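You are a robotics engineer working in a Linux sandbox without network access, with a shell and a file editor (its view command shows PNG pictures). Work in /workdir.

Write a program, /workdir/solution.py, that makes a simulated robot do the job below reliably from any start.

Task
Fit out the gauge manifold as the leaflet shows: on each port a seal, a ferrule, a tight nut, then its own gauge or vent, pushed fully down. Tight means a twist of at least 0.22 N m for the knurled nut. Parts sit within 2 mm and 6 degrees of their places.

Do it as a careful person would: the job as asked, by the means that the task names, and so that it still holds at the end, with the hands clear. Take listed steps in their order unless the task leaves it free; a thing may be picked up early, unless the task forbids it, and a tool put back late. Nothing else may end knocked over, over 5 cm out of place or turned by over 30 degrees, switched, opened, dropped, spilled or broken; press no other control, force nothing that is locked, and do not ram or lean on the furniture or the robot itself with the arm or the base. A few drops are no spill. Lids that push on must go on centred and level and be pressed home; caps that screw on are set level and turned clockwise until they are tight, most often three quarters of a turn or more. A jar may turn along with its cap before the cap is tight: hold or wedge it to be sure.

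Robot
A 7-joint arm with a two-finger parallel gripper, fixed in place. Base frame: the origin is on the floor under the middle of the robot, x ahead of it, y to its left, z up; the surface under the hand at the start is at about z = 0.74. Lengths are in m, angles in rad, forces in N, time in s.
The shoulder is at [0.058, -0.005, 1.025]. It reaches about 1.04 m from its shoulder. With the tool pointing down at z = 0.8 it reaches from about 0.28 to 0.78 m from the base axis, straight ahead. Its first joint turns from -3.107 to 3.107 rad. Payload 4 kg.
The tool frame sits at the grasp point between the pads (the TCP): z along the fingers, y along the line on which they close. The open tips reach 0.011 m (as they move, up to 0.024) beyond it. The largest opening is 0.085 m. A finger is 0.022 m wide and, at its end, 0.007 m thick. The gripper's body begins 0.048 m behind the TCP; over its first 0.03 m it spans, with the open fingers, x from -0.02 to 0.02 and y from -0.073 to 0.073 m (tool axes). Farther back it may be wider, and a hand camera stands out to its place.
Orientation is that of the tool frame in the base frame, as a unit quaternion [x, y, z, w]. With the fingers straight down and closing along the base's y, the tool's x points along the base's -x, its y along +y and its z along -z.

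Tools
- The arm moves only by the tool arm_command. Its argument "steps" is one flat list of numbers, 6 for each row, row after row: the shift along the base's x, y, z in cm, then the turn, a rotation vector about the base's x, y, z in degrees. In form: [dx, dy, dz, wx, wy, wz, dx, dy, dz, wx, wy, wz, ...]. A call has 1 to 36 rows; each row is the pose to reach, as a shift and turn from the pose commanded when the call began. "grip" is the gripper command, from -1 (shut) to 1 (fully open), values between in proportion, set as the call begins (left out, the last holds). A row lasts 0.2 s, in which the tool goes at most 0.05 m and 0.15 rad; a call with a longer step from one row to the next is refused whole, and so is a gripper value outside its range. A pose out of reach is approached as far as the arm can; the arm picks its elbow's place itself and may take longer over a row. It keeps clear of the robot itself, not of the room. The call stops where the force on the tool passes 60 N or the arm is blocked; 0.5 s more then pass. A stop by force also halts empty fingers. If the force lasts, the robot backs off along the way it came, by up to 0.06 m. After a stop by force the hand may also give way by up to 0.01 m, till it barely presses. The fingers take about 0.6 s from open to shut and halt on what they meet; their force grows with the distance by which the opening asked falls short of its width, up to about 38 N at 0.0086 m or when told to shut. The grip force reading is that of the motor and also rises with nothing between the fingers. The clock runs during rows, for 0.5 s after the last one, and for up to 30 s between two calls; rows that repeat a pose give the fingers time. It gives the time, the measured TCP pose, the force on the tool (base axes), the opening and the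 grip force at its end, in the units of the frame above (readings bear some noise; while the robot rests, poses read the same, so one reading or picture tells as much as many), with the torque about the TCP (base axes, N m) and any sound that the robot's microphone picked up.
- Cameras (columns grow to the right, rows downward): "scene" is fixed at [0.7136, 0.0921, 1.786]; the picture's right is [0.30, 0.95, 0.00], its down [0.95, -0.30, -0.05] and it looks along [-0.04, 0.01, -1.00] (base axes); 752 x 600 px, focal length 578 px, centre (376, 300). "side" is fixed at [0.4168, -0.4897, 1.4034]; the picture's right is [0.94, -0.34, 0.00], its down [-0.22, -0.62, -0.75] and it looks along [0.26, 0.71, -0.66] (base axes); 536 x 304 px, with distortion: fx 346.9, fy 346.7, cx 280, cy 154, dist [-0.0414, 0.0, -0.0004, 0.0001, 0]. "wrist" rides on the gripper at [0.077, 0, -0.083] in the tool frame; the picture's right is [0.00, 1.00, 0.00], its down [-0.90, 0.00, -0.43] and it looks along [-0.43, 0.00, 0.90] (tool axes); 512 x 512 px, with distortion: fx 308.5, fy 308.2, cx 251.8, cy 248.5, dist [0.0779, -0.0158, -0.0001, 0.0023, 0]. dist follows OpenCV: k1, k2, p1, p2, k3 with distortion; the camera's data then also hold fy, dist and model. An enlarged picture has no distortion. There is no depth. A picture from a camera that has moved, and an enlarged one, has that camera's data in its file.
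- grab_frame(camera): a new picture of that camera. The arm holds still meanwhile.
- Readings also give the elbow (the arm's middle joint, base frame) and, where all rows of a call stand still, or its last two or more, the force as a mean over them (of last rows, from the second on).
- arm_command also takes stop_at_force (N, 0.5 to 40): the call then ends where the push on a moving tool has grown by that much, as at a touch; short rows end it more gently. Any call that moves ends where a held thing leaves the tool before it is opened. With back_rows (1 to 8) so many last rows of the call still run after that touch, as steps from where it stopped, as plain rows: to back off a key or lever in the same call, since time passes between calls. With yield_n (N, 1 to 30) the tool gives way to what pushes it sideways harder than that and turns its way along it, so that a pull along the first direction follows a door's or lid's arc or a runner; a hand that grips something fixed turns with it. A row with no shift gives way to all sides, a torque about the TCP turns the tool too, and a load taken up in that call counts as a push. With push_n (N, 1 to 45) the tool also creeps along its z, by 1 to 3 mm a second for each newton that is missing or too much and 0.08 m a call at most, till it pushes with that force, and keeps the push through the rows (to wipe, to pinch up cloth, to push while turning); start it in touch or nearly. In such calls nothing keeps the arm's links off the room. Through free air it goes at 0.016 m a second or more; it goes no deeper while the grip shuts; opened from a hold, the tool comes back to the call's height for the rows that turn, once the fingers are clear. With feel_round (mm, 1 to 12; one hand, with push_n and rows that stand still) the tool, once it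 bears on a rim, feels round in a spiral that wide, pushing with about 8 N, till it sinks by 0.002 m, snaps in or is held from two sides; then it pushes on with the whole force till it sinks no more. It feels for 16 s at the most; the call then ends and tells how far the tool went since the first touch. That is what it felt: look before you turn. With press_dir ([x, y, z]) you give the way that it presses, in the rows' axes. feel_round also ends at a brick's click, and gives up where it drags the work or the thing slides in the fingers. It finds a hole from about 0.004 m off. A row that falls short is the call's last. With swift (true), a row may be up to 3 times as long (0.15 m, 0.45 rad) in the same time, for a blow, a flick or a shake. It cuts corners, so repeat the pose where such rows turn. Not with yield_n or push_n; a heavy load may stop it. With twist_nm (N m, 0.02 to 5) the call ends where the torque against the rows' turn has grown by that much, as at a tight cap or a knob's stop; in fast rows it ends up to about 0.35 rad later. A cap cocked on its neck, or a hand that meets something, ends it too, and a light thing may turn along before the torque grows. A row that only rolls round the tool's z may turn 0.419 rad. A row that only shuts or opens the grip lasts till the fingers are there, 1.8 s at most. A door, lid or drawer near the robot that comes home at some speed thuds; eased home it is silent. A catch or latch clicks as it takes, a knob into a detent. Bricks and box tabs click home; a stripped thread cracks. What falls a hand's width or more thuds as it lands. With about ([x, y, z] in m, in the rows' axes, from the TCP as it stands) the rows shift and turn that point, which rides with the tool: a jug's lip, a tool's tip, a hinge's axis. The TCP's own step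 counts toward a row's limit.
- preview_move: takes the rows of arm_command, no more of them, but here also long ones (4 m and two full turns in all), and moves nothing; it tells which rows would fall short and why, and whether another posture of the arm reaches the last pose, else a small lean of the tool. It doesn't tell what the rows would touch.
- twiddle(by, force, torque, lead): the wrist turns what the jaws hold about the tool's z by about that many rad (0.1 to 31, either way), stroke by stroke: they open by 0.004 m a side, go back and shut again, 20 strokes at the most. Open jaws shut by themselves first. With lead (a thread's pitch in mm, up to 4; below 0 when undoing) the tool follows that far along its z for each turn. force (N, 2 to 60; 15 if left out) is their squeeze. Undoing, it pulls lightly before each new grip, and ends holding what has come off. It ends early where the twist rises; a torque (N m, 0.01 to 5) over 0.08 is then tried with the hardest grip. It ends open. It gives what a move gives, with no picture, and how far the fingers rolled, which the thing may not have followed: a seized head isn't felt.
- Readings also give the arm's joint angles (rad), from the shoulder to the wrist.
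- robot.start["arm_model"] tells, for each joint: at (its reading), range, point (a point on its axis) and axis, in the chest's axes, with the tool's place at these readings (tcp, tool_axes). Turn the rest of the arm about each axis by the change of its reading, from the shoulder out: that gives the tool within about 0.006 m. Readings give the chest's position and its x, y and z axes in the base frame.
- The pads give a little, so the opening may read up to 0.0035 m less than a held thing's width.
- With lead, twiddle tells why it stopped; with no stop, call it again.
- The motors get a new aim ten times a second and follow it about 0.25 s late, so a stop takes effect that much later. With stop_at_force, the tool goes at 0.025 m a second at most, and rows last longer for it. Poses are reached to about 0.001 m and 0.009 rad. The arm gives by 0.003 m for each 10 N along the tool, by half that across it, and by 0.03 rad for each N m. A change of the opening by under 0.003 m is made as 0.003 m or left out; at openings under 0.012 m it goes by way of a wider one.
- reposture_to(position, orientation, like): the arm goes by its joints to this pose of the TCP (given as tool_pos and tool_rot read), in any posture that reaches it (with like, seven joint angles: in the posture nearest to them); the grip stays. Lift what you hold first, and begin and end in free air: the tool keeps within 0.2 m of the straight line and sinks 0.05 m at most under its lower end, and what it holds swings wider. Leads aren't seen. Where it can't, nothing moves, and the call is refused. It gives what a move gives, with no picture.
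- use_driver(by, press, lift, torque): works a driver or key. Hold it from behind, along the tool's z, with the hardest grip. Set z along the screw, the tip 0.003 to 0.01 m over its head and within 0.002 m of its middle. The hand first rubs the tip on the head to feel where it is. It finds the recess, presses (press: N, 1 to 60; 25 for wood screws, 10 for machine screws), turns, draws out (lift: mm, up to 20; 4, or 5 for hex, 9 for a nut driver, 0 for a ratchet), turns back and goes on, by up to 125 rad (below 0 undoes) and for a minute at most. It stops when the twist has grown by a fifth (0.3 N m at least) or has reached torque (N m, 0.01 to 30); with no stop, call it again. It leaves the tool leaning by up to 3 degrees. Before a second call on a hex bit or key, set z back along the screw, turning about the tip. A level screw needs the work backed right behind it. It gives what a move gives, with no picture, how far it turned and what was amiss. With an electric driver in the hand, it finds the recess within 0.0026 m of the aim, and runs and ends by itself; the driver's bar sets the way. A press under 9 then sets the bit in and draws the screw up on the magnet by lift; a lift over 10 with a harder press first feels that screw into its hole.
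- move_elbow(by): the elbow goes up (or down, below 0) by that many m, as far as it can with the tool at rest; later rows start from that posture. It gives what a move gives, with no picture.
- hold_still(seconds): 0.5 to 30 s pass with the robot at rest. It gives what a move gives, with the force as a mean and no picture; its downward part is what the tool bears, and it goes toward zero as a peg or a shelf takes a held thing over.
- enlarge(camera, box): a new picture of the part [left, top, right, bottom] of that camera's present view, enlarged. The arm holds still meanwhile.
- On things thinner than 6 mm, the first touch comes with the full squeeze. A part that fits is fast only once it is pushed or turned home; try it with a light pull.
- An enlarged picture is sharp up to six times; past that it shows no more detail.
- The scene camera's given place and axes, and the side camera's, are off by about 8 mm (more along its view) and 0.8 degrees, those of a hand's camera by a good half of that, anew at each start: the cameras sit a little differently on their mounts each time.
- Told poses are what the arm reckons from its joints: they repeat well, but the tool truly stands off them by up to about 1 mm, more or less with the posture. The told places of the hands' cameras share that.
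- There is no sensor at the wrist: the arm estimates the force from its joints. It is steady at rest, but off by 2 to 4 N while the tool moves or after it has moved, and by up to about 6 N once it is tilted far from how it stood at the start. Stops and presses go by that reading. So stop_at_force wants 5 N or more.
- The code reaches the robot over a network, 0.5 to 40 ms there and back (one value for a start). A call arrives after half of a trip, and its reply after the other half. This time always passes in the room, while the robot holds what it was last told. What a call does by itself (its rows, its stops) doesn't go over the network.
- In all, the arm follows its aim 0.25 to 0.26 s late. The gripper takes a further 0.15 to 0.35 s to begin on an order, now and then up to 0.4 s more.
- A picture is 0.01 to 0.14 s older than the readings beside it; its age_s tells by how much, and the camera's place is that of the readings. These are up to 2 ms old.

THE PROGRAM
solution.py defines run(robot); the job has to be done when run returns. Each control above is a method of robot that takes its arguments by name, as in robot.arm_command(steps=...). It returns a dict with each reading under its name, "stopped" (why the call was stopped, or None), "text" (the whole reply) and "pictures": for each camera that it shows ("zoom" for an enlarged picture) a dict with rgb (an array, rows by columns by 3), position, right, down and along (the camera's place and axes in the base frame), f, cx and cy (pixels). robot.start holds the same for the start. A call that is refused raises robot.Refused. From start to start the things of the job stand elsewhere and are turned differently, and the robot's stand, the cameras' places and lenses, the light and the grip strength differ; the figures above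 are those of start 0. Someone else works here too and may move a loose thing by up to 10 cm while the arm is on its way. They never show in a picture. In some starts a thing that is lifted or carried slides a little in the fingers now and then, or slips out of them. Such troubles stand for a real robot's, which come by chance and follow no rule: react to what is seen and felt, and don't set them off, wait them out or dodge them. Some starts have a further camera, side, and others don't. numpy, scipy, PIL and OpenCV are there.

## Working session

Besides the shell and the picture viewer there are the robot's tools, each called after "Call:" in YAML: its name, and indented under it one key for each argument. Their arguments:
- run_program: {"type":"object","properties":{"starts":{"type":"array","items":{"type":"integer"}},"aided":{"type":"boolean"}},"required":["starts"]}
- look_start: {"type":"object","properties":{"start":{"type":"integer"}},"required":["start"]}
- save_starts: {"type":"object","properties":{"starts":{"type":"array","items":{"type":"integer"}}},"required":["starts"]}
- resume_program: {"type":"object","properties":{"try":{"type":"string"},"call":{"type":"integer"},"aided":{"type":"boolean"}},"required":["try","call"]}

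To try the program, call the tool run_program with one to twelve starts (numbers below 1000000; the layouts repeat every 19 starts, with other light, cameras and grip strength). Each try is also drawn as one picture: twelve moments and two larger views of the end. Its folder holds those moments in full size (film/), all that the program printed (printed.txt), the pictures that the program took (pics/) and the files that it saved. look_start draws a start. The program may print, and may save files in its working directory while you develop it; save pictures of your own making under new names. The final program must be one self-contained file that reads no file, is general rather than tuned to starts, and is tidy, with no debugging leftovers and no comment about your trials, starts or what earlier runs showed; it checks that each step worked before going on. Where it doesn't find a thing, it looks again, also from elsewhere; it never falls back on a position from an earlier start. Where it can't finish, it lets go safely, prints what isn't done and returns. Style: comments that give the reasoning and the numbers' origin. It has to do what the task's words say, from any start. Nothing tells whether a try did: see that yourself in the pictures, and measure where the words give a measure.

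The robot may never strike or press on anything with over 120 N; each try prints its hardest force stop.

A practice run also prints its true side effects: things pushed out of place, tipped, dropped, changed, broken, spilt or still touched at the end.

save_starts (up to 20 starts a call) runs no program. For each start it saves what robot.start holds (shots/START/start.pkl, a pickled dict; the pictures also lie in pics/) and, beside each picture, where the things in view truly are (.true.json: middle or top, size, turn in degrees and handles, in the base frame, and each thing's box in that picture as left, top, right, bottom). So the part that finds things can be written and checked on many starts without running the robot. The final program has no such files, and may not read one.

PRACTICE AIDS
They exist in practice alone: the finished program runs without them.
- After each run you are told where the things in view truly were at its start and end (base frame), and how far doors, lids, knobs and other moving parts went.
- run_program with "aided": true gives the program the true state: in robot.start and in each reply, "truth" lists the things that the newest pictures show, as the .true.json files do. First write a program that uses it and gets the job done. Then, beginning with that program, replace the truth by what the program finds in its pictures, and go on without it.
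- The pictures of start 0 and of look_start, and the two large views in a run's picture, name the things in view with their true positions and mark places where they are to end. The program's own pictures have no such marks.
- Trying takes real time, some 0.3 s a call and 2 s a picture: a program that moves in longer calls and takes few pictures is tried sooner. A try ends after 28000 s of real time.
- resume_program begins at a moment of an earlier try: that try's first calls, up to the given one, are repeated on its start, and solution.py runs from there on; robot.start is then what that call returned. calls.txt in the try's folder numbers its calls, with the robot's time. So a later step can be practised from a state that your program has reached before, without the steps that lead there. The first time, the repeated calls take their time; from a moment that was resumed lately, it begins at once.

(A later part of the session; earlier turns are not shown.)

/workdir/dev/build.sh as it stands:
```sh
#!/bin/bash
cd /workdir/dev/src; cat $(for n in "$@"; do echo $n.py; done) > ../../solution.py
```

```bash
cd /workdir; ls; wc -l dev/src/*; cat dev/b.sh dev/r.sh; ls runs | tail -20
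```

```text
dev
pics
runs
shots
solution.py
start0
v
  220 dev/src/a_head.py
  359 dev/src/b_vision.py
  181 dev/src/c_world.py
  186 dev/src/d_arm.py
  140 dev/src/e_plan.py
  550 dev/src/f_job.py
   64 dev/src/rec.py
   16 dev/src/x1.py
    2 dev/src/x2.py
   26 dev/src/x3.py
   10 dev/src/x4.py
   31 dev/src/x5.py
   12 dev/src/x6.py
   16 dev/src/x7.py
   17 dev/src/x8.py
 1830 total
#!/bin/bash
/workdir/dev/build.sh a_head b_vision c_world d_arm e_plan f_job "$@" rec; python3 -m pyflakes /workdir/solution.py 2>/dev/null; python3 -c "exec(open('/workdir/solution.py').read())"
#!/bin/bash
# r.sh statefile [extra sources]
st=$1; shift; /workdir/dev/b.sh "$@"; echo "STATE = $(cat $st)" >> /workdir/solution.py
028_start7
029_start1
029_start10
029_start12
029_start18
029_start2
029_start3
029_start5
029_start6
030_start18
031_start19
031_start20
031_start21
031_start22
031_start23
031_start24
031_start25
031_start26
031_start27
031_start28
```

```bash
cd /workdir; cat dev/src/a_head.py dev/src/b_vision.py
```

```text
"""Fits out the gauge manifold: a seal, a ferrule, a tight nut and a gauge on each of four ports.

The steps follow the leaflet: all seals, all ferrules, all nuts, then the gauges. The hand camera
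is first calibrated on the ports, which are bolted down. From then on each wide picture updates a
list of the loose things, and each grasp is chosen against that list for reach and clearance. A
part is measured on the table, again in the fingers, and last in its place.

Lengths are in m and angles in rad; the tables of shapes are in mm.
"""
import itertools
from contextlib import suppress
from dataclasses import dataclass
from functools import cached_property

import cv2
import numpy as np
from scipy.optimize import least_squares
from scipy.spatial.transform import Rotation

MM = 0.001
DEG = np.pi / 180
EAST, NORTH, UP = np.eye(3)


class Trouble(Exception):
    """A step did not work; the caller looks again and tries anew."""


class NoRoom(Trouble):
    """No grasp fits; something has to be set aside first."""


class Lost(Trouble):
    """A part is nowhere to be seen."""


# ---------------------------------------------------------------------------------- geometry

def unit(v):
    return v / np.linalg.norm(v, axis=-1, keepdims=True)


def wrap(angle):
    return (angle + np.pi) % (2 * np.pi) - np.pi


def heading(v):
    return np.arctan2(v[..., 1], v[..., 0])


def gap(a, b):
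    """Distance as seen from above."""
    return np.linalg.norm((a - b)[..., :2], axis=-1)


def turn(rotvec):
    return Rotation.from_rotvec(rotvec).as_matrix()


def lattice(*axes):
    """All combinations of the given values, one to a row."""
    return np.stack(np.meshgrid(*axes, indexing="ij"), -1).reshape(-1, len(axes)).astype(float)


def circle(radius, z=0.0, n=48):
    a = np.arange(n) * 2 * np.pi / n
    return np.stack([radius * np.cos(a), radius * np.sin(a), np.full(n, z)], 1)


@dataclass(eq=False)
class Pose:
    """A frame: its origin, and its axes as the columns of R."""
    p: np.ndarray
    R: np.ndarray

    @staticmethod
    def level(p, yaw=0.0):
        return Pose(np.array(p, float), turn(UP * yaw))

    @property
    def axis(self):
        return self.R[:, 2]

    @property
    def yaw(self):
        return heading(self.R[:, 0])

    def __call__(self, local):
        return np.asarray(local) @ self.R.T + self.p

    def __mul__(self, inner):
        return Pose(self(inner.p), self.R @ inner.R)

    def local(self, points):
        return (np.asarray(points) - self.p) @ self.R

    def inverse(self):
        return Pose(self.local(np.zeros(3)), self.R.T)

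    def shifted(self, by):
        return Pose(self.p + by, self.R)

    def turned(self, rotvec, pivot):
        R = turn(rotvec)
        return Pose(R @ (self.p - pivot) + pivot, R @ self.R)


# ------------------------------------------------------------------------------------ shapes
# All sizes were measured in enlarged pictures of the calibrated hand camera.

MAT, WHITE, DARK, YELLOW, RED, BLUE, GREEN, OTHER, STEEL, BRASS = range(10)
SHINE = {STEEL: WHITE, BRASS: YELLOW}   # bare metal has a colour only where it mirrors the ceiling


class Shape:
    """A turned part. Its outline runs up the outside and, for a ring, down the inside, as
    (radius, height over the foot) and, for a gauge, the finish of the stretch that follows."""

    def __init__(self, name, outline, creases, grip_at=0.0):
        self.name = name
        self.outline = np.array([row[:2] for row in outline]) * MM
        self.finishes = [row[-1] for row in outline]
        self.creases = np.array(creases) * MM   # the circles that show as edges
        self.radius, self.height = self.outline.max(0)
        self.grip_at = grip_at * MM             # the height at which the pads bear
        # The section on a 0.25 mm raster, shrunk so that no surface hides itself.
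        section = np.zeros((480, 128), np.uint8)
        cv2.fillPoly(section, [np.round(self.outline / (0.25 * MM) + [0, 8]).astype(np.int32)], 1)
        self.section = cv2.erode(section, np.ones((3, 3), np.uint8))

    def hides(self, points, eye):
        """Which points, given in the part's frame, it hides from an eye in that frame."""
        walk = points[:, None] + unit(eye - points)[:, None] * np.geomspace(MM, 0.11, 40)[:, None]
        r = np.clip(np.hypot(walk[..., 0], walk[..., 1]) / (0.25 * MM) + 0.5, 0, 127).astype(int)
        z = np.clip(walk[..., 2] / (0.25 * MM) + 8.5, 0, 479).astype(int)
        return self.section[z, r].any(1)

    def stretches(self):
        return zip(self.outline, self.outline[1:], self.finishes)

    def edges(self, eye):
        """Points on the visible creases and long flanks, and the way the edge runs at each."""
        points = [circle(r, z, 72) for r, z in self.creases]
        ways = [np.cross(UP, ring) for ring in points]
        for (r0, z0), (r1, z1), _ in self.stretches():
            if r0 == r1 and z1 - z0 > 10 * MM and np.hypot(*eye[:2]) > 1.3 * r0:
                spread = np.arccos(r0 / np.hypot(*eye[:2]))
                for a in heading(eye) + np.array([-spread, spread]):
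                    points.append(lattice([r0 * np.cos(a)], [r0 * np.sin(a)], np.arange(z0, z1, MM)))
                    ways.append(np.tile(UP, (len(points[-1]), 1)))
        points, ways = np.vstack(points), unit(np.vstack(ways))
        seen = ~self.hides(points, eye)
        return points[seen], ways[seen]


class Torus(Shape):
    """A ring of round cord: its edges are its outline, which depends on the eye."""

    def edges(self, eye):
        cord = self.height / 2
        core = circle(self.radius - cord, cord, 72)
        ways = unit(np.cross(UP, core))
        out = cord * unit(np.cross(ways, eye - core))
        return np.vstack([core + out, core - out]), np.vstack([ways, ways])


SEAL = Torus("seal", [(10, 2), (10.6, 0), (13.4, 0), (14, 2), (13.4, 4), (10.6, 4)], creases=[], grip_at=2)
FERRULE = Shape("ferrule", [(14, 0), (14, 9), (13, 10), (10.7, 10), (9.8, 9), (9.8, 0)],
                creases=[(14, 9), (13, 10), (10.7, 10), (9.8, 9)], grip_at=7)
NUT = Shape("nut", [(20.5, 0), (20.5, 17), (19.7, 18), (11.3, 18), (10, 17), (10, 14), (17, 14), (17, 0)],
            creases=[(20.5, 17), (19.7, 18), (11.3, 18), (10, 17)], grip_at=9)
PORT = Shape("port", [(15, 0), (15, 9), (16.8, 11), (16.8, 19.3), (16.2, 20), (15, 20), (14.2, 19.3),
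                      (14.2, 12.8), (10.6, 12.8), (9.9, 12), (9.9, 0)],
             creases=[(16.8, 19.3), (16.2, 20), (15, 20), (14.2, 19.3), (10.6, 12.8)])

STEM = [(0, 0, OTHER), (9.5, 0, STEEL), (9.5, 42, OTHER)]
VENT = Shape("vent fitting",
             STEM + [(13, 42, BRASS), (13, 70, BRASS), (4.5, 70, OTHER), (4.5, 76, YELLOW),
                     (17.2, 76, YELLOW), (17.2, 90, YELLOW), (15, 92, YELLOW), (0, 92, YELLOW)],
             creases=[(9.5, 0), (13, 42), (13, 70), (17.2, 76), (17, 90), (15, 92)], grip_at=83)
COLD_CATHODE = Shape("cold cathode gauge",
                     STEM + [(17, 42, STEEL), (17, 50, BLUE), (25, 50, BLUE), (25, 94, BLUE),
                             (23, 96, BLUE), (7, 96, STEEL), (7, 110, STEEL), (0, 110, STEEL)],
                     creases=[(9.5, 0), (25, 50), (25, 94), (23, 96), (7, 110)], grip_at=78)
THERMOCOUPLE = Shape("thermocouple gauge",
                     STEM + [(16, 42, GREEN), (16, 82, GREEN), (15, 82, DARK), (15, 93, DARK),
                             (14.2, 94, DARK), (3.8, 94, DARK), (3.8, 105, DARK), (0, 105, DARK)],
                     creases=[(9.5, 0), (16, 42), (16, 82), (15, 93), (14.2, 94), (3.8, 105)], grip_at=70)
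THERMAL = Shape("thermal gauge",
                STEM + [(13, 42, STEEL), (13, 50, RED), (20, 50, RED), (20, 97, RED), (17, 100, RED),
                        (6, 100, DARK), (6, 108, DARK), (0, 108, DARK)],
                creases=[(9.5, 0), (20, 50), (20, 97), (17, 100), (6, 108)], grip_at=80)

RINGS = (SEAL, FERRULE, NUT)
# In the leaflet's order from the yellow end cap: VENT, HIGH VAC, FORELINE, ROUGH.
GAUGES = (VENT, COLD_CATHODE, THERMOCOUPLE, THERMAL)
PAINT = {VENT: YELLOW, COLD_CATHODE: BLUE, THERMOCOUPLE: GREEN, THERMAL: RED}

# The manifold's frame lies on the table under the middle of its bar, x away from the end cap.
PORT_FEET = np.array([[x, 0, 56] for x in (-120, -40, 40, 120)]) * MM
END_CAP = np.array([-176, 0, 50]) * MM
RIDGE_TOP = 15 * MM            # the seals lie on two ridges that run along their board's x
LEAFLET_SLOPE = np.array([0, np.sin(30 * DEG), np.cos(30 * DEG)])   # from its lower edge, x, up


@dataclass(eq=False)
class Thing:
    """A loose part; the origin of its pose is the middle of its foot."""
    shape: Shape
    pose: Pose
    score: float = 0.0   # how well it matched when it was last seen

    @property
    def middle(self):
        return self.pose(UP * self.shape.height / 2)

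    @property
    def upright(self):
        return self.pose.axis[2] > 0.7


# ------------------------------------------------------------------------------------ vision

MAT_RGB = np.array([68, 130, 142])   # the teal mat in plain light; it serves as the grey card
CLEAR = 1.0                          # edge scores: 1.3 to 6 on a part, up to 0.6 beside it


class View:
    """A picture and its camera. `mount` corrects the camera's told place: a shift and a turn in
    its own axes. `gain` carries a colour balance over to a picture that shows little mat."""

    def __init__(self, picture, mount=np.zeros(6), gain=None):
        self.f = picture["f"]
        self.centre = np.array([picture["cx"], picture["cy"]]) - 0.5
        self.rgb = np.ascontiguousarray(picture["rgb"])
        u, _, vt = np.linalg.svd(np.array([picture["right"], picture["down"], picture["along"]]).T)
        self.told = Pose(np.array(picture["position"]), u @ vt)
        self.camera = self.told * Pose(mount[:3], turn(mount[3:]))
        self.unseen = np.zeros(self.rgb.shape[:2], np.uint8)
        self.gain = self.balance() if gain is None else gain
        self.shares = {}

    def pixels(self, points):
        q = self.camera.local(points)
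        return self.centre + self.f * q[..., :2] / np.maximum(q[..., 2:], MM)

    def on_plane(self, pixel, z):
        ray = self.camera.R @ np.append((np.asarray(pixel) - self.centre) / self.f, 1)
        return self.camera.p + ray * (z - self.camera.p[2]) / min(ray[2], -1e-6)

    def sample(self, image, points, beyond=0):
        at = self.pixels(points).astype(np.float32)
        rows = at.reshape(-1, at.shape[-2], 2)
        values = cv2.remap(image, rows, None, cv2.INTER_LINEAR, borderValue=beyond)
        return values.reshape(at.shape[:-1] + image.shape[2:])

    def cover(self, corners):
        """Marks what lies behind the convex body with these corners as unseen."""
        at = np.clip(self.pixels(corners), -2e4, 2e4).astype(np.int32)
        cv2.fillConvexPoly(self.unseen, cv2.convexHull(at), 1)
        self.shares.clear()

    def sees(self, points):
        return self.sample(self.unseen, np.atleast_2d(points), beyond=1) == 0

    def balance(self):
        h, s, v = cv2.split(cv2.cvtColor(self.rgb.astype(np.float32), cv2.COLOR_RGB2HSV))
        mat = (h > 165) & (h < 205) & (s > 0.3) & (v > 60)
        return MAT_RGB / np.median(self.rgb[mat], 0) if mat.mean() > 0.02 else np.ones(3)

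    @cached_property
    def even(self):
        return cv2.GaussianBlur((self.rgb * self.gain).astype(np.float32), (0, 0), 0.6)

    @cached_property
    def colours(self):
        """The colour class of each pixel, by hue (degrees), saturation and brightness."""
        h, s, v = cv2.split(cv2.cvtColor(self.even, cv2.COLOR_RGB2HSV))
        tinted = (s > 0.3) & (s * v > 20)
        return np.select([tinted & ((h < 14) | (h > 340)), tinted & (h > 22) & (h < 68),
                          tinted & (h > 95) & (h < 168), tinted & (h >= 168) & (h < 207),
                          tinted & (h >= 207) & (h < 245), tinted, v > 118],
                         [RED, YELLOW, GREEN, MAT, BLUE, OTHER, WHITE], DARK).astype(np.uint8)

    def share(self, colour, points):
        """How far the picture has this colour at each point, from 0 to 1."""
        if colour not in self.shares:
            mask = (self.colours == colour) & (self.unseen == 0)
            self.shares[colour] = cv2.GaussianBlur(mask.astype(np.float32), (0, 0), 1.0)
        return self.sample(self.shares[colour], points)

    def blobs(self, colour, z, least):
        """Middles, on the plane at z, of patches of this colour of at least that area (m^2)."""
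        mask = ((self.colours == colour) & (self.unseen == 0)).astype(np.uint8)
        _, _, stats, middles = cv2.connectedComponentsWithStats(mask)
        found = []
        for area, middle in zip(stats[1:, cv2.CC_STAT_AREA], middles[1:]):
            at = self.on_plane(middle, z)
            if area > 8 and least < area * (self.camera.local(at)[2] / self.f) ** 2 < 0.005:
                found.append(at)
        return found

    @cached_property
    def slopes(self):
        """Squared slopes (xx, xy, yy) summed over the colours, so that any contrast is an edge."""
        smooth = cv2.GaussianBlur(self.rgb.astype(np.float32), (0, 0), 1.2)
        gy, gx = np.gradient(smooth, axis=(0, 1))
        return np.stack([(gx * gx).sum(2), (gx * gy).sum(2), (gy * gy).sum(2)], 2)


def best_fit(score, points, pose, pivot, ways, finest=1 / 8):
    """Moves `points` of a body at `pose` to where `score` is highest; gives that pose and score.

    `ways` lists (shift, turn about pivot, count): a step and how many of them are tried either
    way. The best of that grid is then polished with ever smaller steps."""
    steps = np.array([np.append(shift, rotvec) for shift, rotvec, _ in ways])
    arms = (pose(points) - pivot).astype(np.float32)

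    def best_of(trials):
        scores = []
        for chunk in np.array_split(trials @ steps, 1 + len(trials) * len(points) // 300000):
            turned = arms @ turn(chunk[:, 3:]).transpose(0, 2, 1)
            scores.append(score(turned + pivot + chunk[:, None, :3]))
        scores = np.concatenate(scores)
        return trials[scores.argmax()], scores.max()

    x, value = best_of(lattice(*[range(-count, count + 1) for _, _, count in ways]))
    around, size = lattice(*[(0, -1, 1)] * len(ways)), 0.5
    for _ in range(40):
        better, value = best_of(x + size * around)
        size /= 2 if np.array_equal(better, x) else 1
        x = better
        if size < finest:
            break
    return pose.turned((x @ steps)[3:], pivot).shifted((x @ steps)[:3]), value


def slide(direction, step, count):
    return direction * step, np.zeros(3), count


def swing(axis, step, count):
    return np.zeros(3), axis * step, count


def fit_colours(views, pattern, pose, pivot, ways):
    """Fits a pattern, a list of (points, colour, weight); the score is a mean over the views."""
    ends = np.cumsum([len(points) for points, _, _ in pattern])

    def score(trials):
        groups = np.split(trials, ends[:-1], axis=1)
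        return sum(weight * view.share(colour, group).mean(1) for view in views
                   for group, (_, colour, weight) in zip(groups, pattern)) / len(views)

    return best_fit(score, np.vstack([points for points, _, _ in pattern]), pose, pivot, ways)


def fit_edges(view, edges, pose, pivot, ways):
    """Fits edges, given as points and directions. An edge scores by the root of the slope across
    it less that along it: strong contrasts don't dominate, and texture counts for nothing."""
    points, directions = edges
    seen = view.sees(pose(points))
    if seen.sum() < 30:
        return pose, 0.0
    points, directions = points[seen], directions[seen]
    tx, ty = unit(view.pixels(pose(points + directions * MM)) - view.pixels(pose(points))).T
    across = np.stack([ty * ty, -2 * tx * ty, tx * tx], 1).astype(np.float32)
    along = np.stack([tx * tx, 2 * tx * ty, ty * ty], 1).astype(np.float32)

    def score(trials):
        slopes = view.sample(view.slopes, trials)
        root = [np.sqrt(np.sqrt(np.abs(np.einsum("knc,nc->kn", slopes, w)))) for w in (across, along)]
        return (root[0] - root[1]).mean(1)

    return best_fit(score, points, pose, pivot, ways, finest=1 / 32)


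def fit_shape(view, shape, pose, ways, stretch=1.0):
    """Fits a part's edges; which of them show is settled anew once it is nearly found."""
    for these in (ways, [(shift, rotvec, 1) for shift, rotvec, _ in ways]):
        points, directions = shape.edges(pose.local(view.camera.p) / stretch)
        pose, score = fit_edges(view, (points * stretch, directions * stretch), pose, pose(points.mean(0)), these)
    return pose, score


def sight_lines(view, point):
    """Two directions across the line of sight to a point, and the one along it."""
    ray = unit(point - view.camera.p)
    up = unit(np.cross(view.camera.R[:, 0], ray))
    return np.cross(ray, up), up, ray


def sideways(step, count):
    return [slide(EAST, step, count), slide(NORTH, step, count)]


def frame_points(half_x, half_y, z, step=8):
    """Points round a rectangle; the arguments are in mm."""
    xs, ys = (np.linspace(-h, h, 2 + int(2 * h / step)) for h in (half_x, half_y))
    return np.vstack([lattice(xs, [-half_y, half_y], [z]), lattice([-half_x, half_x], ys, [z])]) * MM


def on_leaflet(points):
    return points[:, :1] * EAST + points[:, 1:2] * LEAFLET_SLOPE + 0.15 * LEAFLET_SLOPE


# Each pattern has its colour just inside the body's rim, and lacks it just outside.
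MANIFOLD_LOOK = [(frame_points(151, 19, 56), WHITE, 1), (frame_points(159, 27, 56), WHITE, -1),
                 (lattice([-179, -173], [-10, 0, 10], [52]) * MM, YELLOW, 0.3),
                 (lattice([-110, -88, 88, 110], [-58, -45, 45, 58], [6]) * MM, DARK, 0.3)]
RACK_LOOK = [(frame_points(61, 61, 30, 12), DARK, 0.5), (frame_points(25, 25, 30, 12), DARK, 0.5),
             (frame_points(69, 69, 30, 12), DARK, -0.6), (frame_points(85, 85, 0, 16), MAT, 0.3)]
BOARD_LOOK = [(frame_points(51, 51, 3, 12), WHITE, 0.6), (frame_points(10, 10, 3), WHITE, 0.4),
              (frame_points(59, 59, 3, 12), WHITE, -0.6), (frame_points(66, 66, 0, 16), MAT, 0.3)]
LEAFLET_LOOK = [(on_leaflet(frame_points(208, 146, 0, 16)), WHITE, 0.5),
                (on_leaflet(frame_points(218, 156, 0, 16)), WHITE, -0.3),
                (on_leaflet(lattice([-260, -240, -225, -216, 216, 225, 240, 260],
                                    [-140, -110, -80, -50], [0]) * MM), WHITE, -0.3),
                (on_leaflet(lattice(np.linspace(-200, 200, 21), [-144, -130], [0]) * MM), WHITE, 0.5),
                (lattice(np.linspace(-200, 200, 21), [-5, -15], [0]) * MM, MAT, 0.4)]


def on_table(step, count, turn_step, turn_count):
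    return sideways(step, count) + [swing(UP, turn_step, turn_count)]


def find_manifold(view, table):
    """Tries the bar at every heading from each yellow patch that could be its end cap."""
    fits = [fit_colours([view], MANIFOLD_LOOK, Pose.level(cap - END_CAP), cap,
                        on_table(5 * MM, 1, 3 * DEG, 60))
            for cap in view.blobs(YELLOW, table + END_CAP[2], 100e-6) if 0.25 < gap(cap, 0) < 1.1]
    pose, score = max(fits, key=lambda fit: fit[1], default=(None, 0))
    return pose if score > 0.85 else None


def find_square(views, look, near):
    """The rack or the seals' board, within 0.2 m of `near`."""
    pose, score = fit_colours(views, look, near, near.p, on_table(12 * MM, 17, 15 * DEG, 3))
    return fit_colours(views, look, pose, pose.p, on_table(3 * MM, 2, 3 * DEG, 3))


def fit_ridges(view, board):
    """The board is square; only the edges of its ridges tell which way round it lies."""
    points = lattice(np.linspace(-44, 44, 45), [-35.5, -24.5, 24.5, 35.5], [RIDGE_TOP / MM]) * MM
    fits = [fit_edges(view, (points, np.tile(EAST, (len(points), 1))), board.turned(UP * quarter, board.p),
                      board.p, on_table(MM, 4, 1.5 * DEG, 3)) for quarter in (0, np.pi / 2)]
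    log('ridges', [(round(p.yaw / DEG), round(float(s), 2)) for p, s in fits]) #DEV
    return max(fits, key=lambda fit: fit[1])[0]


def follow_square(view, look, pose):
    """Where the rack or the board is now. It is sought anew only if its old place is in view and bare."""
    if view.share(MAT, pose(frame_points(45, 45, 0))).mean() < 0.1:
        nearby, score = fit_colours([view], look, pose, pose.p, on_table(3 * MM, 2, 3 * DEG, 1))
        return nearby if score > 1 and gap(nearby.p, pose.p) > 3 * MM else pose
    moved, score = find_square([view], look, pose)
    return moved if score > 0.8 else pose


def find_leaflet(views, near):
    return fit_colours(views, LEAFLET_LOOK, near, near.p, on_table(14 * MM, 12, 4 * DEG, 9))


def ring_contrast(view, shape):
    """An image in which this kind of ring is brighter than its hole and than its surroundings,
    and the difference that counts as full."""
    r, g, b = cv2.split(view.even)
    if shape is FERRULE:
        return (r + g) / 2 - b, 45
    if shape is NUT:
        return np.minimum(r, b), 45
    return -(g + b) / 2, 35


def find_rings(view, shape, foot_z, around, reach, least):
    """Level rings within `reach` of `around`, as (score, foot), the best first. The score is the
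    share of 16 spokes along which the ring stands out, so a partly hidden one still counts."""
    step = 1.25 * MM
    count = int(reach / step) + 24
    ticks = np.arange(-count, count + 1) * step
    plane = lattice(around[0] + ticks, around[1] + ticks, [foot_z + shape.height])
    plane = plane.reshape(len(ticks), len(ticks), 3)
    image, full = ring_contrast(view, shape)
    flat = view.sample(np.where(view.unseen > 0, np.float32("nan"), image), plane, beyond=np.nan)
    inner, outer = shape.outline[:, 0].min(), shape.radius

    def at(offset):
        i, j = 24 + np.round(offset[:2] / step).astype(int)
        return flat[i:i + len(ticks) - 48, j:j + len(ticks) - 48]

    score = 0
    for spoke in circle(1, n=16):
        beside = np.maximum(at(spoke * (inner - 3.5 * MM)), at(spoke * (outer + 3.5 * MM)))
        score = score + np.nan_to_num(np.clip((at(spoke * (inner + outer) / 2) - beside) / full, -0.5, 1.5))
    score = cv2.GaussianBlur(score / 16, (0, 0), 0.7)
    found = []
    while score.max() > least and len(found) < 8:
        i, j = np.unravel_index(score.argmax(), score.shape)
        found.append((score[i, j], plane[i + 24, j + 24] - UP * shape.height))
        cv2.circle(score, (int(j), int(i)), int(1.6 * outer / step), 0, -1)
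    return found


def gauge_look(shape, pose, camera):
    """The colour pattern of a gauge: its faces, and a rim round them that lacks its colours. Small
    faces weigh by the root of their size, as it is they that tell standing from lying."""
    eye, up = pose.local(camera), pose.R[2]
    faces, rim = {}, []
    for (r0, z0), (r1, z1), finish in shape.stretches():
        length = np.hypot(r1 - r0, z1 - z0)
        count = max(1, round(length / (4 * MM)))
        for share in (np.arange(count) + 0.5) / count if finish != OTHER else ():
            r = r0 + share * (r1 - r0)
            ring = circle(r, z0 + share * (z1 - z0), max(5, int(1.5 * r / MM)))
            normal = (unit(ring * [1, 1, 0]) * (z1 - z0) - UP * (r1 - r0)) / length
            sight = unit(eye - ring)
            facing = np.sum(normal * sight, 1)
            shows = (facing > 0.35) & ~shape.hides(ring, eye)
            if finish in SHINE:
                shows &= (2 * facing[:, None] * normal - sight) @ up > 0.4
            else:
                rim += [ring + 3.5 * MM * normal, ring + 7 * MM * normal]
            faces.setdefault(SHINE.get(finish, finish), []).extend(ring[shows])
    faces = {colour: np.array(points) for colour, points in faces.items() if len(points) > 2}
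    rim = np.vstack(rim)
    rim = rim[~shape.hides(rim, eye) & ~shape.hides(rim, 2 * rim - eye)]
    rim = rim[::1 + len(rim) // 120]
    total = sum(np.sqrt(len(points)) for points in faces.values())
    return ([(points[::1 + len(points) // 90], colour, np.sqrt(len(points)) / total) for colour, points in faces.items()]
            + [(rim, colour, -1.0) for colour in {PAINT[shape], max(faces, key=lambda c: len(faces[c]))}])


def resting(shape, middle, table, lying_towards=None):
    """The pose of a gauge whose head is over `middle`: on its stem, or with its head that way."""
    if lying_towards is None:
        return Pose.level([middle[0], middle[1], table])
    # The vent's knob is too short to lie on, so it rests on knob and stem, head 6 degrees up.
    pitch = 84 * DEG if shape is VENT else 90 * DEG
    R = turn(UP * lying_towards) @ turn(NORTH * pitch)
    return Pose(np.append(middle[:2], table + shape.radius) - R[:, 2] * shape.grip_at, R)


def fit_gauge(view, shape, pose, step, count):
    ways = sideways(step, count) if pose.axis[2] > 0.7 else on_table(step, count, 8 * DEG, 1)
    return fit_colours([view], gauge_look(shape, pose, view.camera.p), pose, pose(UP * shape.grip_at), ways)


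def find_gauge(view, shape, table, allowed):
    """Tries the gauge standing and lying at each patch of its colour; gives (pose, score)."""
    fits = []
    for colour in (PAINT[shape], DARK) if shape is THERMOCOUPLE else (PAINT[shape],):
        for head in view.blobs(colour, table + shape.grip_at, 150e-6):
            if allowed(head):
                fits.append(fit_gauge(view, shape, resting(shape, head, table), 4 * MM, 5))
    for head in view.blobs(PAINT[shape], table + shape.radius, 300e-6):
        if allowed(head):
            fits += [fit_gauge(view, shape, resting(shape, head, table, towards), 5 * MM, 3)
                     for towards in np.arange(12) * 30 * DEG]
    pose, score = max(fits, key=lambda fit: fit[1], default=(None, 0))
    # Of a gauge that is cut by the picture's edge, one can't tell whether it stands or lies.
    if score < 0.3 or view.sees(part_corners(shape, pose)).mean() < 0.85:
        return None, 0
    return fit_gauge(view, shape, pose, 2 * MM, 1)



def find_on_port(view, shape, home):
    """The pose of such a part on the port, at or near `home`, or None. The rims of a port pass for
    a part's edges, so its colour has to show first; a nut is known by hiding the brass."""
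    if shape in GAUGES:   # one that has caught on the seal stands 14 mm high
        pose, score = fit_gauge(view, shape, home.shifted(UP * 7 * MM), 2 * MM, 3)
        log('colour', score) #DEV
        return fit_shape(view, shape, pose, sideways(0.8 * MM, 4) + [slide(UP, 2 * MM, 4)])[0] if score > 0.5 else None
    if shape is NUT:
        pose, score = fit_shape(view, shape, home, sideways(0.6 * MM, 14))
        brass = view.share(YELLOW, pose(circle(12.5 * MM, NUT.height))).mean()
        return pose if score > CLEAR and brass < 0.2 else None
    rings = find_rings(view, shape, home.p[2], home.p, 0.016, 0.6)
    return fit_shape(view, shape, Pose.level(rings[0][1]), sideways(0.4 * MM, 4))[0] if rings else None
```

```bash
cd /workdir; cat dev/src/c_world.py dev/src/d_arm.py
```

```text
# ------------------------------------------------------------------------------------- bench

def block(pose, centre, half, top, rounding=0.0, owner=None):
    """An obstacle as seen from above: a rectangle with rounded corners, solid from `top` down.
    `centre` and `half` (mm) are in the frame `pose`; `top` (mm) is over its origin."""
    x, y, _ = pose(np.append(centre, 0) * MM)
    return (x, y, pose.yaw, half[0] * MM, half[1] * MM, rounding * MM, pose.p[2] + top * MM), owner


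def box_corners(pose, low, high):
    return pose(lattice(*zip(low, high)) * MM)


def part_corners(shape, pose):
    return pose(np.vstack([circle(r + MM, z, 12) for r, z in shape.outline]))


class Bench:
    """What is known of the table: the furniture, the loose parts and what each port holds."""

    def __init__(self, manifold):
        self.manifold = manifold
        self.ports = list(manifold(PORT_FEET))
        self.rack = self.board = self.leaflet = None
        self.spots = np.empty((0, 3))   # places on the mat, in easy reach, where a part could be set aside
        self.things = []
        self.fitted = [[] for _ in PORT_FEET]

    @property
    def table(self):
        return self.manifold.p[2]

    def loose(self, shape):
        return [thing for thing in self.things if thing.shape is shape]

    def wanted(self, shape):
        """How many parts of this kind are not yet on the manifold."""
        return (len(self.ports) if shape in RINGS else 1) - sum(shape in f for f in self.fitted)

    def part_blocks(self, thing):
        """Gauges stand on thin stems and fall at a touch, so they get 3 mm more room."""
        shape, pose = thing.shape, thing.pose
        size, tall = shape.radius / MM, shape.height / MM
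        if shape in RINGS:
            rise = (tall * abs(pose.axis[2]) / 2 + size * np.hypot(*pose.axis[:2]))
            return [block(Pose.level(thing.middle), (0, 0), (0, 0), rise, size, thing)]
        if thing.upright:
            shoulder = max(z for r, z in shape.outline if r > 0.012) / MM
            return [block(pose, (0, 0), (0, 0), shoulder + 3, size + 3, thing),
                    block(pose, (0, 0), (0, 0), tall + 3, 10, thing)]
        along = Pose.level([*pose.p[:2], self.table], heading(pose.axis))
        return [block(along, (21, 0), (21, 10), size + 11, 1, thing),
                block(along, ((tall + 42) / 2, 0), ((tall - 42) / 2, size), 2 * size, 1, thing)]

    def blocks(self):
        """All obstacles, each with the loose thing or the port that it belongs to, if any."""
        m = self.manifold
        found = [block(m, (0, 0), (155, 22.5), 56), block(m, (-169, 0), (14, 22.5), 56)]
        for x in (-99, 99):   # the brackets, and their bolt heads
            found += [block(m, (x, 0), (16, 64), 6), block(m, (x, 0), (0, 53), 12, 6)]
        for i, (foot, fitted) in enumerate(zip(self.ports, self.fitted)):
            at = Pose.level(foot)
            found.append(block(at, (0, 0), (0, 0), *((35, 20.5) if NUT in fitted else (27, 17)), owner=i))
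            found += [b for shape in fitted if shape in GAUGES
                      for b in ((row, i) for row, _ in self.part_blocks(Thing(shape, at)))]
        if self.rack:
            found.append(block(self.rack, (0, 0), (65, 65), 32, 2))
        if self.board:
            found.append(block(self.board, (0, 0), (55, 55), 3, 1))
            found += [block(self.board, (0, y), (46, 6), 15, owner=self.board) for y in (-30, 30)]
        if self.leaflet:   # its slope as a flight of steps, with 12 mm to spare: it stands loose
            for y, z in np.linspace(0, 300, 16)[1:, None] * LEAFLET_SLOPE[1:]:
                found.append(block(self.leaflet, (0, y + 15), (215, 22), z + 5, 12))
        return found + [b for thing in self.things for b in self.part_blocks(thing)]

    def clearance(self, points, radii=0.0, ignore=()):
        """The least distance of spheres (..., n, 3) from the obstacles; below 0 they overlap."""
        rows = np.array([row for row, owner in self.blocks() if owner is None or owner not in ignore], np.float32)
        points = points.astype(np.float32)
        least = np.full(points.shape[:-2], np.inf)
        low, high = (f(points.reshape(-1, 3), 0) for f in (np.min, np.max))
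        for x, y, yaw, half_x, half_y, rounding, top in rows:
            size = np.hypot(half_x, half_y) + rounding + np.max(radii) + 0.03
            if top < low[2] - np.max(radii) - 0.03 or np.any(np.maximum(low[:2] - (x, y), (x, y) - high[:2]) > size):
                continue
            dx, dy = points[..., 0] - x, points[..., 1] - y
            u = np.abs(dx * np.cos(yaw) + dy * np.sin(yaw)) - half_x
            v = np.abs(dy * np.cos(yaw) - dx * np.sin(yaw)) - half_y
            side = np.hypot(np.maximum(u, 0), np.maximum(v, 0)) + np.minimum(np.maximum(u, v), 0) - rounding
            over = points[..., 2] - top
            distance = np.hypot(np.maximum(side, 0), np.maximum(over, 0)) + np.minimum(np.maximum(side, over), 0)
            least = np.minimum(least, (distance - radii).min(-1))
        return least

    def in_sight(self, thing, eye):
        """Whether most of the part's top shows from there."""
        rim = thing.pose(circle(thing.shape.radius, thing.shape.height, 12))
        lines = rim[:, None] + (eye - rim)[:, None] * np.linspace(0.03, 1, 40)[:, None]
        return np.mean(self.clearance(lines, ignore=[thing]) > 0) > 0.8

    def may_hold_part(self, point):
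        """Within the arm's reach, off the manifold and this side of the leaflet."""
        x, y, _ = self.manifold.local(point)
        if not 0.25 < gap(point, 0) < 1.15 or (-0.19 < x < 0.16 and abs(y) < 0.028):
            return False
        if self.leaflet is None:
            return True
        x, y, _ = self.leaflet.local(point)
        return y < 0 or (abs(x) > 0.22 and y < 0.12)

    def free_seats(self, shape, lying):
        """The roomiest places for setting a part aside; a lying gauge has its head to the robot."""
        seats = [resting(shape, spot, self.table, bearing(spot) + np.pi if lying else None) for spot in self.spots]
        rooms = self.clearance(np.array([part_corners(shape, seat) for seat in seats])) if seats else []
        chosen = []
        for i in np.argsort(rooms)[::-1]:
            if rooms[i] > 15 * MM and all(gap(seats[i].p, other.p) > 0.07 for other in chosen):
                chosen.append(seats[i])
        return chosen[:4]

    def cover_furniture(self, view):
        view.cover(box_corners(self.manifold, (-184, -23, 0), (156, 23, 57)))
        for foot, fitted in zip(self.ports, self.fitted):
            view.cover(box_corners(Pose.level(foot, self.manifold.yaw), (-19, -19, 0), (19, 19, 31)))
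            for shape in set(fitted) & set(GAUGES):
                view.cover(part_corners(shape, Pose.level(foot)))
        if self.rack:
            view.cover(box_corners(self.rack, (-65, -65, 0), (65, 65, 30)))
        if self.leaflet:
            face = self.leaflet(on_leaflet(frame_points(215, 152, 0, 10)))
            face = face[view.camera.local(face)[:, 2] > 0.02]
            if len(face):
                view.cover(face)

    def on_board(self, point):
        return self.board is not None and np.abs(self.board.local(point)[:2]).max() < 0.05

    def spot(self, view):
        """The loose parts in a picture."""
        found = []
        view.cover(box_corners(self.manifold, (-184, -21, 14), (-168, 21, 55)))   # the cap is as yellow as the vent
        for shape in GAUGES:
            if self.wanted(shape):
                pose, score = find_gauge(view, shape, self.table, self.may_hold_part)
                if score > 0.42 and view.share(MAT, pose.p + circle(0.05)).mean() > 0.1:
                    found.append(Thing(shape, pose, score))
        self.cover_furniture(view)
        for thing in found:
            view.cover(part_corners(thing.shape, thing.pose))
        centre = view.on_plane(np.array(view.rgb.shape[1::-1]) / 2, self.table)
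        reach = min(0.55, np.linalg.norm(centre - view.camera.p) * max(view.rgb.shape) / 2 / view.f * 1.2)
        # Nuts stand out best, and a ferrule's shadow can pass for a seal: hence order and limits.
        for shape, least in ((NUT, 0.8), (FERRULE, 0.55), (SEAL, 0.8)):
            if not self.wanted(shape):
                continue
            rings = [ring for ring in find_rings(view, shape, self.table, centre, reach, least)
                     if not self.on_board(ring[1])]
            if shape is SEAL:   # dark rings abound in a room, so only those on the mat count
                rings = [ring for ring in rings if view.share(MAT, ring[1] + circle(0.02)).mean() > 0.4]
                if self.board:
                    rings += [ring for ring in find_rings(view, shape, self.table + RIDGE_TOP, self.board.p, 0.06, 0.6)
                              if self.on_board(ring[1])]
            found += [Thing(shape, Pose.level(foot), score) for score, foot in rings if self.may_hold_part(foot)
                      and all(gap(foot, other.middle) > 0.02 for other in found if other.shape in RINGS)]
        return found

    def update(self, view):
        """Takes in a picture. A part is struck off only where bare mat or board shows in its place."""
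        self.rack = self.rack and follow_square(view, RACK_LOOK, self.rack)
        self.board = self.board and follow_square(view, BOARD_LOOK, self.board)
        found = self.spot(view)
        for old in list(self.things):
            face = old.pose(circle(0.85 * old.shape.radius, old.shape.grip_at, 16))
            if view.share(WHITE if self.on_board(old.middle) else MAT, face).mean() > 0.85:
                self.things.remove(old)
        for new in found:
            twins = [old for old in self.loose(new.shape) if new.shape in GAUGES or gap(new.middle, old.middle) < 0.02]
            if all(gap(new.middle, old.middle) < 0.02 or new.score > 0.9 * old.score for old in twins):
                self.things = [thing for thing in self.things if thing not in twins] + [new]
        log('things', ' '.join('%s%s(%.3f %.3f %.2f)' % (t.shape.name[:7], '' if t.upright else '_LYING', *t.middle[:2], t.score) for t in self.things)) #DEV

# --------------------------------------------------------------------------------------- arm

# From the arm's model: the shoulder on the first joint's axis, the two links, and the hand.
SHOULDER = np.array([0.06, 0.0, 1.025])
UPPER_ARM, FOREARM, HAND = 0.421, 0.314, 0.31
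STRETCH = 0.722                # shoulder to wrist; 0.735 would be a straight elbow
FULL_OPENING = 0.085
CAMERA = np.array([0.077, 0.0, -0.083])
CAMERA_AXIS = np.array([-0.43, 0.0, 0.903])
FINGERS_DOWN = np.diag([1.0, -1.0, -1.0])


def attitude(yaw, tilt=0.0):
    """Tool axes. `yaw` is the heading of the camera's side, and `tilt` swings the fingers from
    straight down towards that side."""
    return Rotation.from_euler("ZY", [yaw, -tilt]).as_matrix() @ FINGERS_DOWN


def bearing(point):
    return heading(point - SHOULDER)


def wrist_of(pose):
    """The middle of the wrist, from the shoulder."""
    return pose.p - HAND * pose.axis - SHOULDER


def posture(pose):
    """Joint angles with the elbow straight over the line from shoulder to wrist. Rows never flip
    the wrist, so it is always taken as bent the same way."""
    wrist = wrist_of(pose)
    length = np.clip(np.linalg.norm(wrist), 0.2, STRETCH)
    lift = np.arctan2(gap(wrist, 0), wrist[2]) - np.arccos((UPPER_ARM**2 + length**2 - FOREARM**2) / (2 * UPPER_ARM * length))
    bend = np.arccos((length**2 - UPPER_ARM**2 - FOREARM**2) / (2 * UPPER_ARM * FOREARM))
    M = Rotation.from_euler("ZY", [heading(wrist), lift + bend]).as_matrix().T @ pose.R
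    return np.array([heading(wrist), lift, 0, bend, -heading(M[:, 2]), np.arccos(np.clip(M[2, 2], -1, 1)), heading(M[2])])


def strain(pose):
    """A cost for a pose's posture; infinite out of reach, near a joint's stop (3.05 for those that
    roll, 2.04 for the wrist's bend) or near a straight wrist, where the elbow swings about."""
    wrist = wrist_of(pose)
    if not 0.29 < np.linalg.norm(wrist) <= STRETCH or gap(wrist, 0) < 0.2:
        return np.inf
    roll, bend, spin = np.abs(posture(pose)[4:])
    if roll > 2.3 or spin > 2.6 or not 0.3 < bend < 1.9:
        return np.inf
    return 0.04 * roll**2 + 0.07 * spin**2 + 3 * max(0, 0.6 - bend)


def tip_length(width):
    """How far the tips stand beyond the TCP. The fingers swing on 57.5 mm links, and a touch on
    the table at a known opening gave the offset."""
    return np.sqrt(0.0575**2 - (width / 2 - 0.0055) ** 2) - 0.0337


def finger_points(width, side):
    """A finger's pad and its joints in the tool's frame, as two convex bodies."""
    y, tip = width / 2 / MM, tip_length(width) / MM
    across = np.linspace(-11, 11, 5)
    pad = np.vstack([lattice(across, [y, y + 7], [tip]), lattice(across, [y + 13], tip - np.arange(6, 37, 6)),
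                     lattice([-11, 11], [y], tip - np.arange(6, 37, 6))])
    joints = np.vstack([lattice([-14, 0, 14], [y + out], [tip - back])
                        for out, back in ((2, 38), (12, 37), (22, 38), (32, 47), (32, 58), (2, 58))])
    return pad * [1, side, 1] * MM, joints * [1, side, 1] * MM


def hand_spheres(width):
    """The whole hand as spheres in the tool's frame, measured in pictures of it."""
    links = np.vstack([lattice([-20, 20], [-y, y], [-z]) for y, z in
                       ((7, 48), (21, 48), (35, 44), (50, 48), (62, 54), (72, 62))]) * MM
    points = np.vstack([*finger_points(width, 1), *finger_points(width, -1), links])
    bulk = np.array([(0, 0, -z, 39) for z in range(112, 290, 25)]          # body and wrist
                    + [(0, 0, -310, 56), (0, -52, -82, 22), (0, 52, -82, 22)]
                    + [(80, 0, -100, 25), (50, 0, -115, 17), (52, -24, -152, 31), (52, 24, -152, 31)]) * MM  # cameras
    return np.vstack([points, bulk[:, :3]]), np.append(np.zeros(len(points)), bulk[:, 3])


def between(a, b, share):
    """A pose on the way from a to b. The wrist swings round the shoulder, which keeps it within
    reach, and its joints turn evenly, which keeps them off their stops."""
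    ends = [np.array([gap(wrist_of(pose), 0), pose.p[2], *posture(pose)]) for pose in (a, b)]
    out, z, swing_angle, lift, _, bend, roll, pitch, spin = (1 - share) * ends[0] + share * ends[1]
    R = (Rotation.from_euler("ZY", [swing_angle, lift + bend])
         * Rotation.from_euler("ZYZ", [-roll, pitch, np.pi - spin])).as_matrix()
    p = SHOULDER + out * np.array([np.cos(swing_angle), np.sin(swing_angle), 0]) + HAND * R[:, 2]
    return Pose(np.array([p[0], p[1], z]), R)


def straight(a, b, share):
    rotvec = Rotation.from_matrix(b.R @ a.R.T).as_rotvec()
    return Pose(a.p + share * (b.p - a.p), turn(share * rotvec) @ a.R)


def rows_between(a, b, way, step=0.04):
    """Poses from a to b, at most `step` and 0.125 rad apart, with a gentle start and end."""
    shares = np.linspace(0, 1, 25)
    poses = [way(a, b, share) for share in shares]
    rows = np.cumsum([0] + [max(np.linalg.norm(q.p - p.p) / step, 1e-6,
                                Rotation.from_matrix(q.R @ p.R.T).magnitude() / 0.125)
                            for p, q in zip(poses, poses[1:])])
    count = int(np.ceil(rows[-1]))
    paces = np.ones(count) if count < 2 else np.array([0.4, *np.ones(count - 1), 0.6 if count > 2 else 0.7])
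    return [way(a, b, share) for share in np.interp(np.cumsum(paces) / paces.sum() * rows[-1], rows, shares)]


class Arm:
    """The robot's calls in terms of poses; keeps the latest readings and the camera's correction."""

    def __init__(self, robot):
        self.robot = robot
        self.mount = np.zeros(6)
        self.gain = None
        self.note(robot.start)

    def note(self, reply, aim=None):
        """Rows count from the commanded pose, which the measured one trails by up to 1.5 mm for a
        while. So the aim is kept, and only eased towards the reading, lest an offset persist."""
        self.reply = reply
        self.pose = Pose(np.array(reply["tool_pos"]), Rotation.from_quat(reply["tool_rot"]).as_matrix())
        self.width = reply["width"]
        self.joints = np.array(reply["joint angles"])
        kept = aim and not reply["stopped"] and np.linalg.norm(aim.p - self.pose.p) < 6 * MM
        self.aim = straight(aim, self.pose, 0.2) if kept else self.pose
        return reply["stopped"]

    def steps(self, poses):
        return [float(x) for pose in poses for x in
                (*(pose.p - self.aim.p) * 100,
                 *Rotation.from_matrix(pose.R @ self.aim.R.T).as_rotvec(degrees=True))]

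    def follow(self, poses, **options):
        """Runs through the poses and rests at the last; gives the reason if it was stopped."""
        poses = poses + poses[-1:]
        for first in range(0, len(poses), 36):
            rows = poses[first:first + 36]
            stopped = self.note(self.robot.arm_command(steps=self.steps(rows), **options), rows[-1])
            if stopped or np.linalg.norm(rows[-1].p - self.pose.p) > 8 * MM:
                log('STOP', (self.pose.p - rows[-1].p) * 1000, len(rows), self.joints.round(2), posture(self.pose).round(2), self.reply['ft_force'], (stopped or self.reply['text'])[:70]) if 'stop_at_force' not in options else 0 #DEV
                return stopped or "the arm fell short"

    def feel_round(self, reach, force):
        """Feels in a spiral for the hole under the held part, and pushes it in."""
        return self.note(self.robot.arm_command(steps=[0] * 12, feel_round=reach / MM, push_n=force, press_dir=[0, 0, -1]))

    def move(self, goal, step=0.04, **options):
        return self.follow(rows_between(self.pose, goal, straight, step), **options)

    @staticmethod
    def grip_value(width):
        return float(np.clip(2 * width / FULL_OPENING - 1, -1, 1))

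    def grip(self, width):
        """Drives the fingers to this opening; gives the opening that they reach."""
        self.note(self.robot.arm_command(steps=[0] * 6, grip=self.grip_value(width)), self.aim)
        return self.width

    def reposture(self, pose):
        self.note(self.robot.reposture_to(position=pose.p.tolist(), like=posture(pose).tolist(),
                                          orientation=Rotation.from_matrix(pose.R).as_quat().tolist()))

    def look(self, at=None, half=None):
        """The hand camera's whole view, or the square of that half-width about a point."""
        u, v, size = 256, 256, 256
        if at is not None:
            seen = self.pose.local(at) - CAMERA
            depth = max(seen @ CAMERA_AXIS, 0.03)
            size = np.clip(308.5 * half / depth, 43, 256)   # sharp up to six times
            u = np.clip(252 + 308.5 * seen[1] / depth, size, 512 - size)
            v = np.clip(248 + 308.5 * (seen @ np.cross(CAMERA_AXIS, NORTH)) / depth, size, 512 - size)
        left, top = int(u - size), int(v - size)
        reply = self.robot.enlarge(camera="wrist", box=[left, top, left + int(2 * size), top + int(2 * size)])
        view = View(reply["pictures"]["zoom"], self.mount, None if at is None else self.gain)
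        self.gain = view.gain
        for side in (-1, 1):
            for body in finger_points(self.width + 2 * MM, side):
                view.cover(self.pose(body))
        return view


def camera_pose(target, distance, yaw, tilt):
    """The tool's pose that has `target` in the middle of the hand camera's picture."""
    R = attitude(yaw, tilt)
    return Pose(target - R @ (CAMERA + distance * CAMERA_AXIS), R)
```

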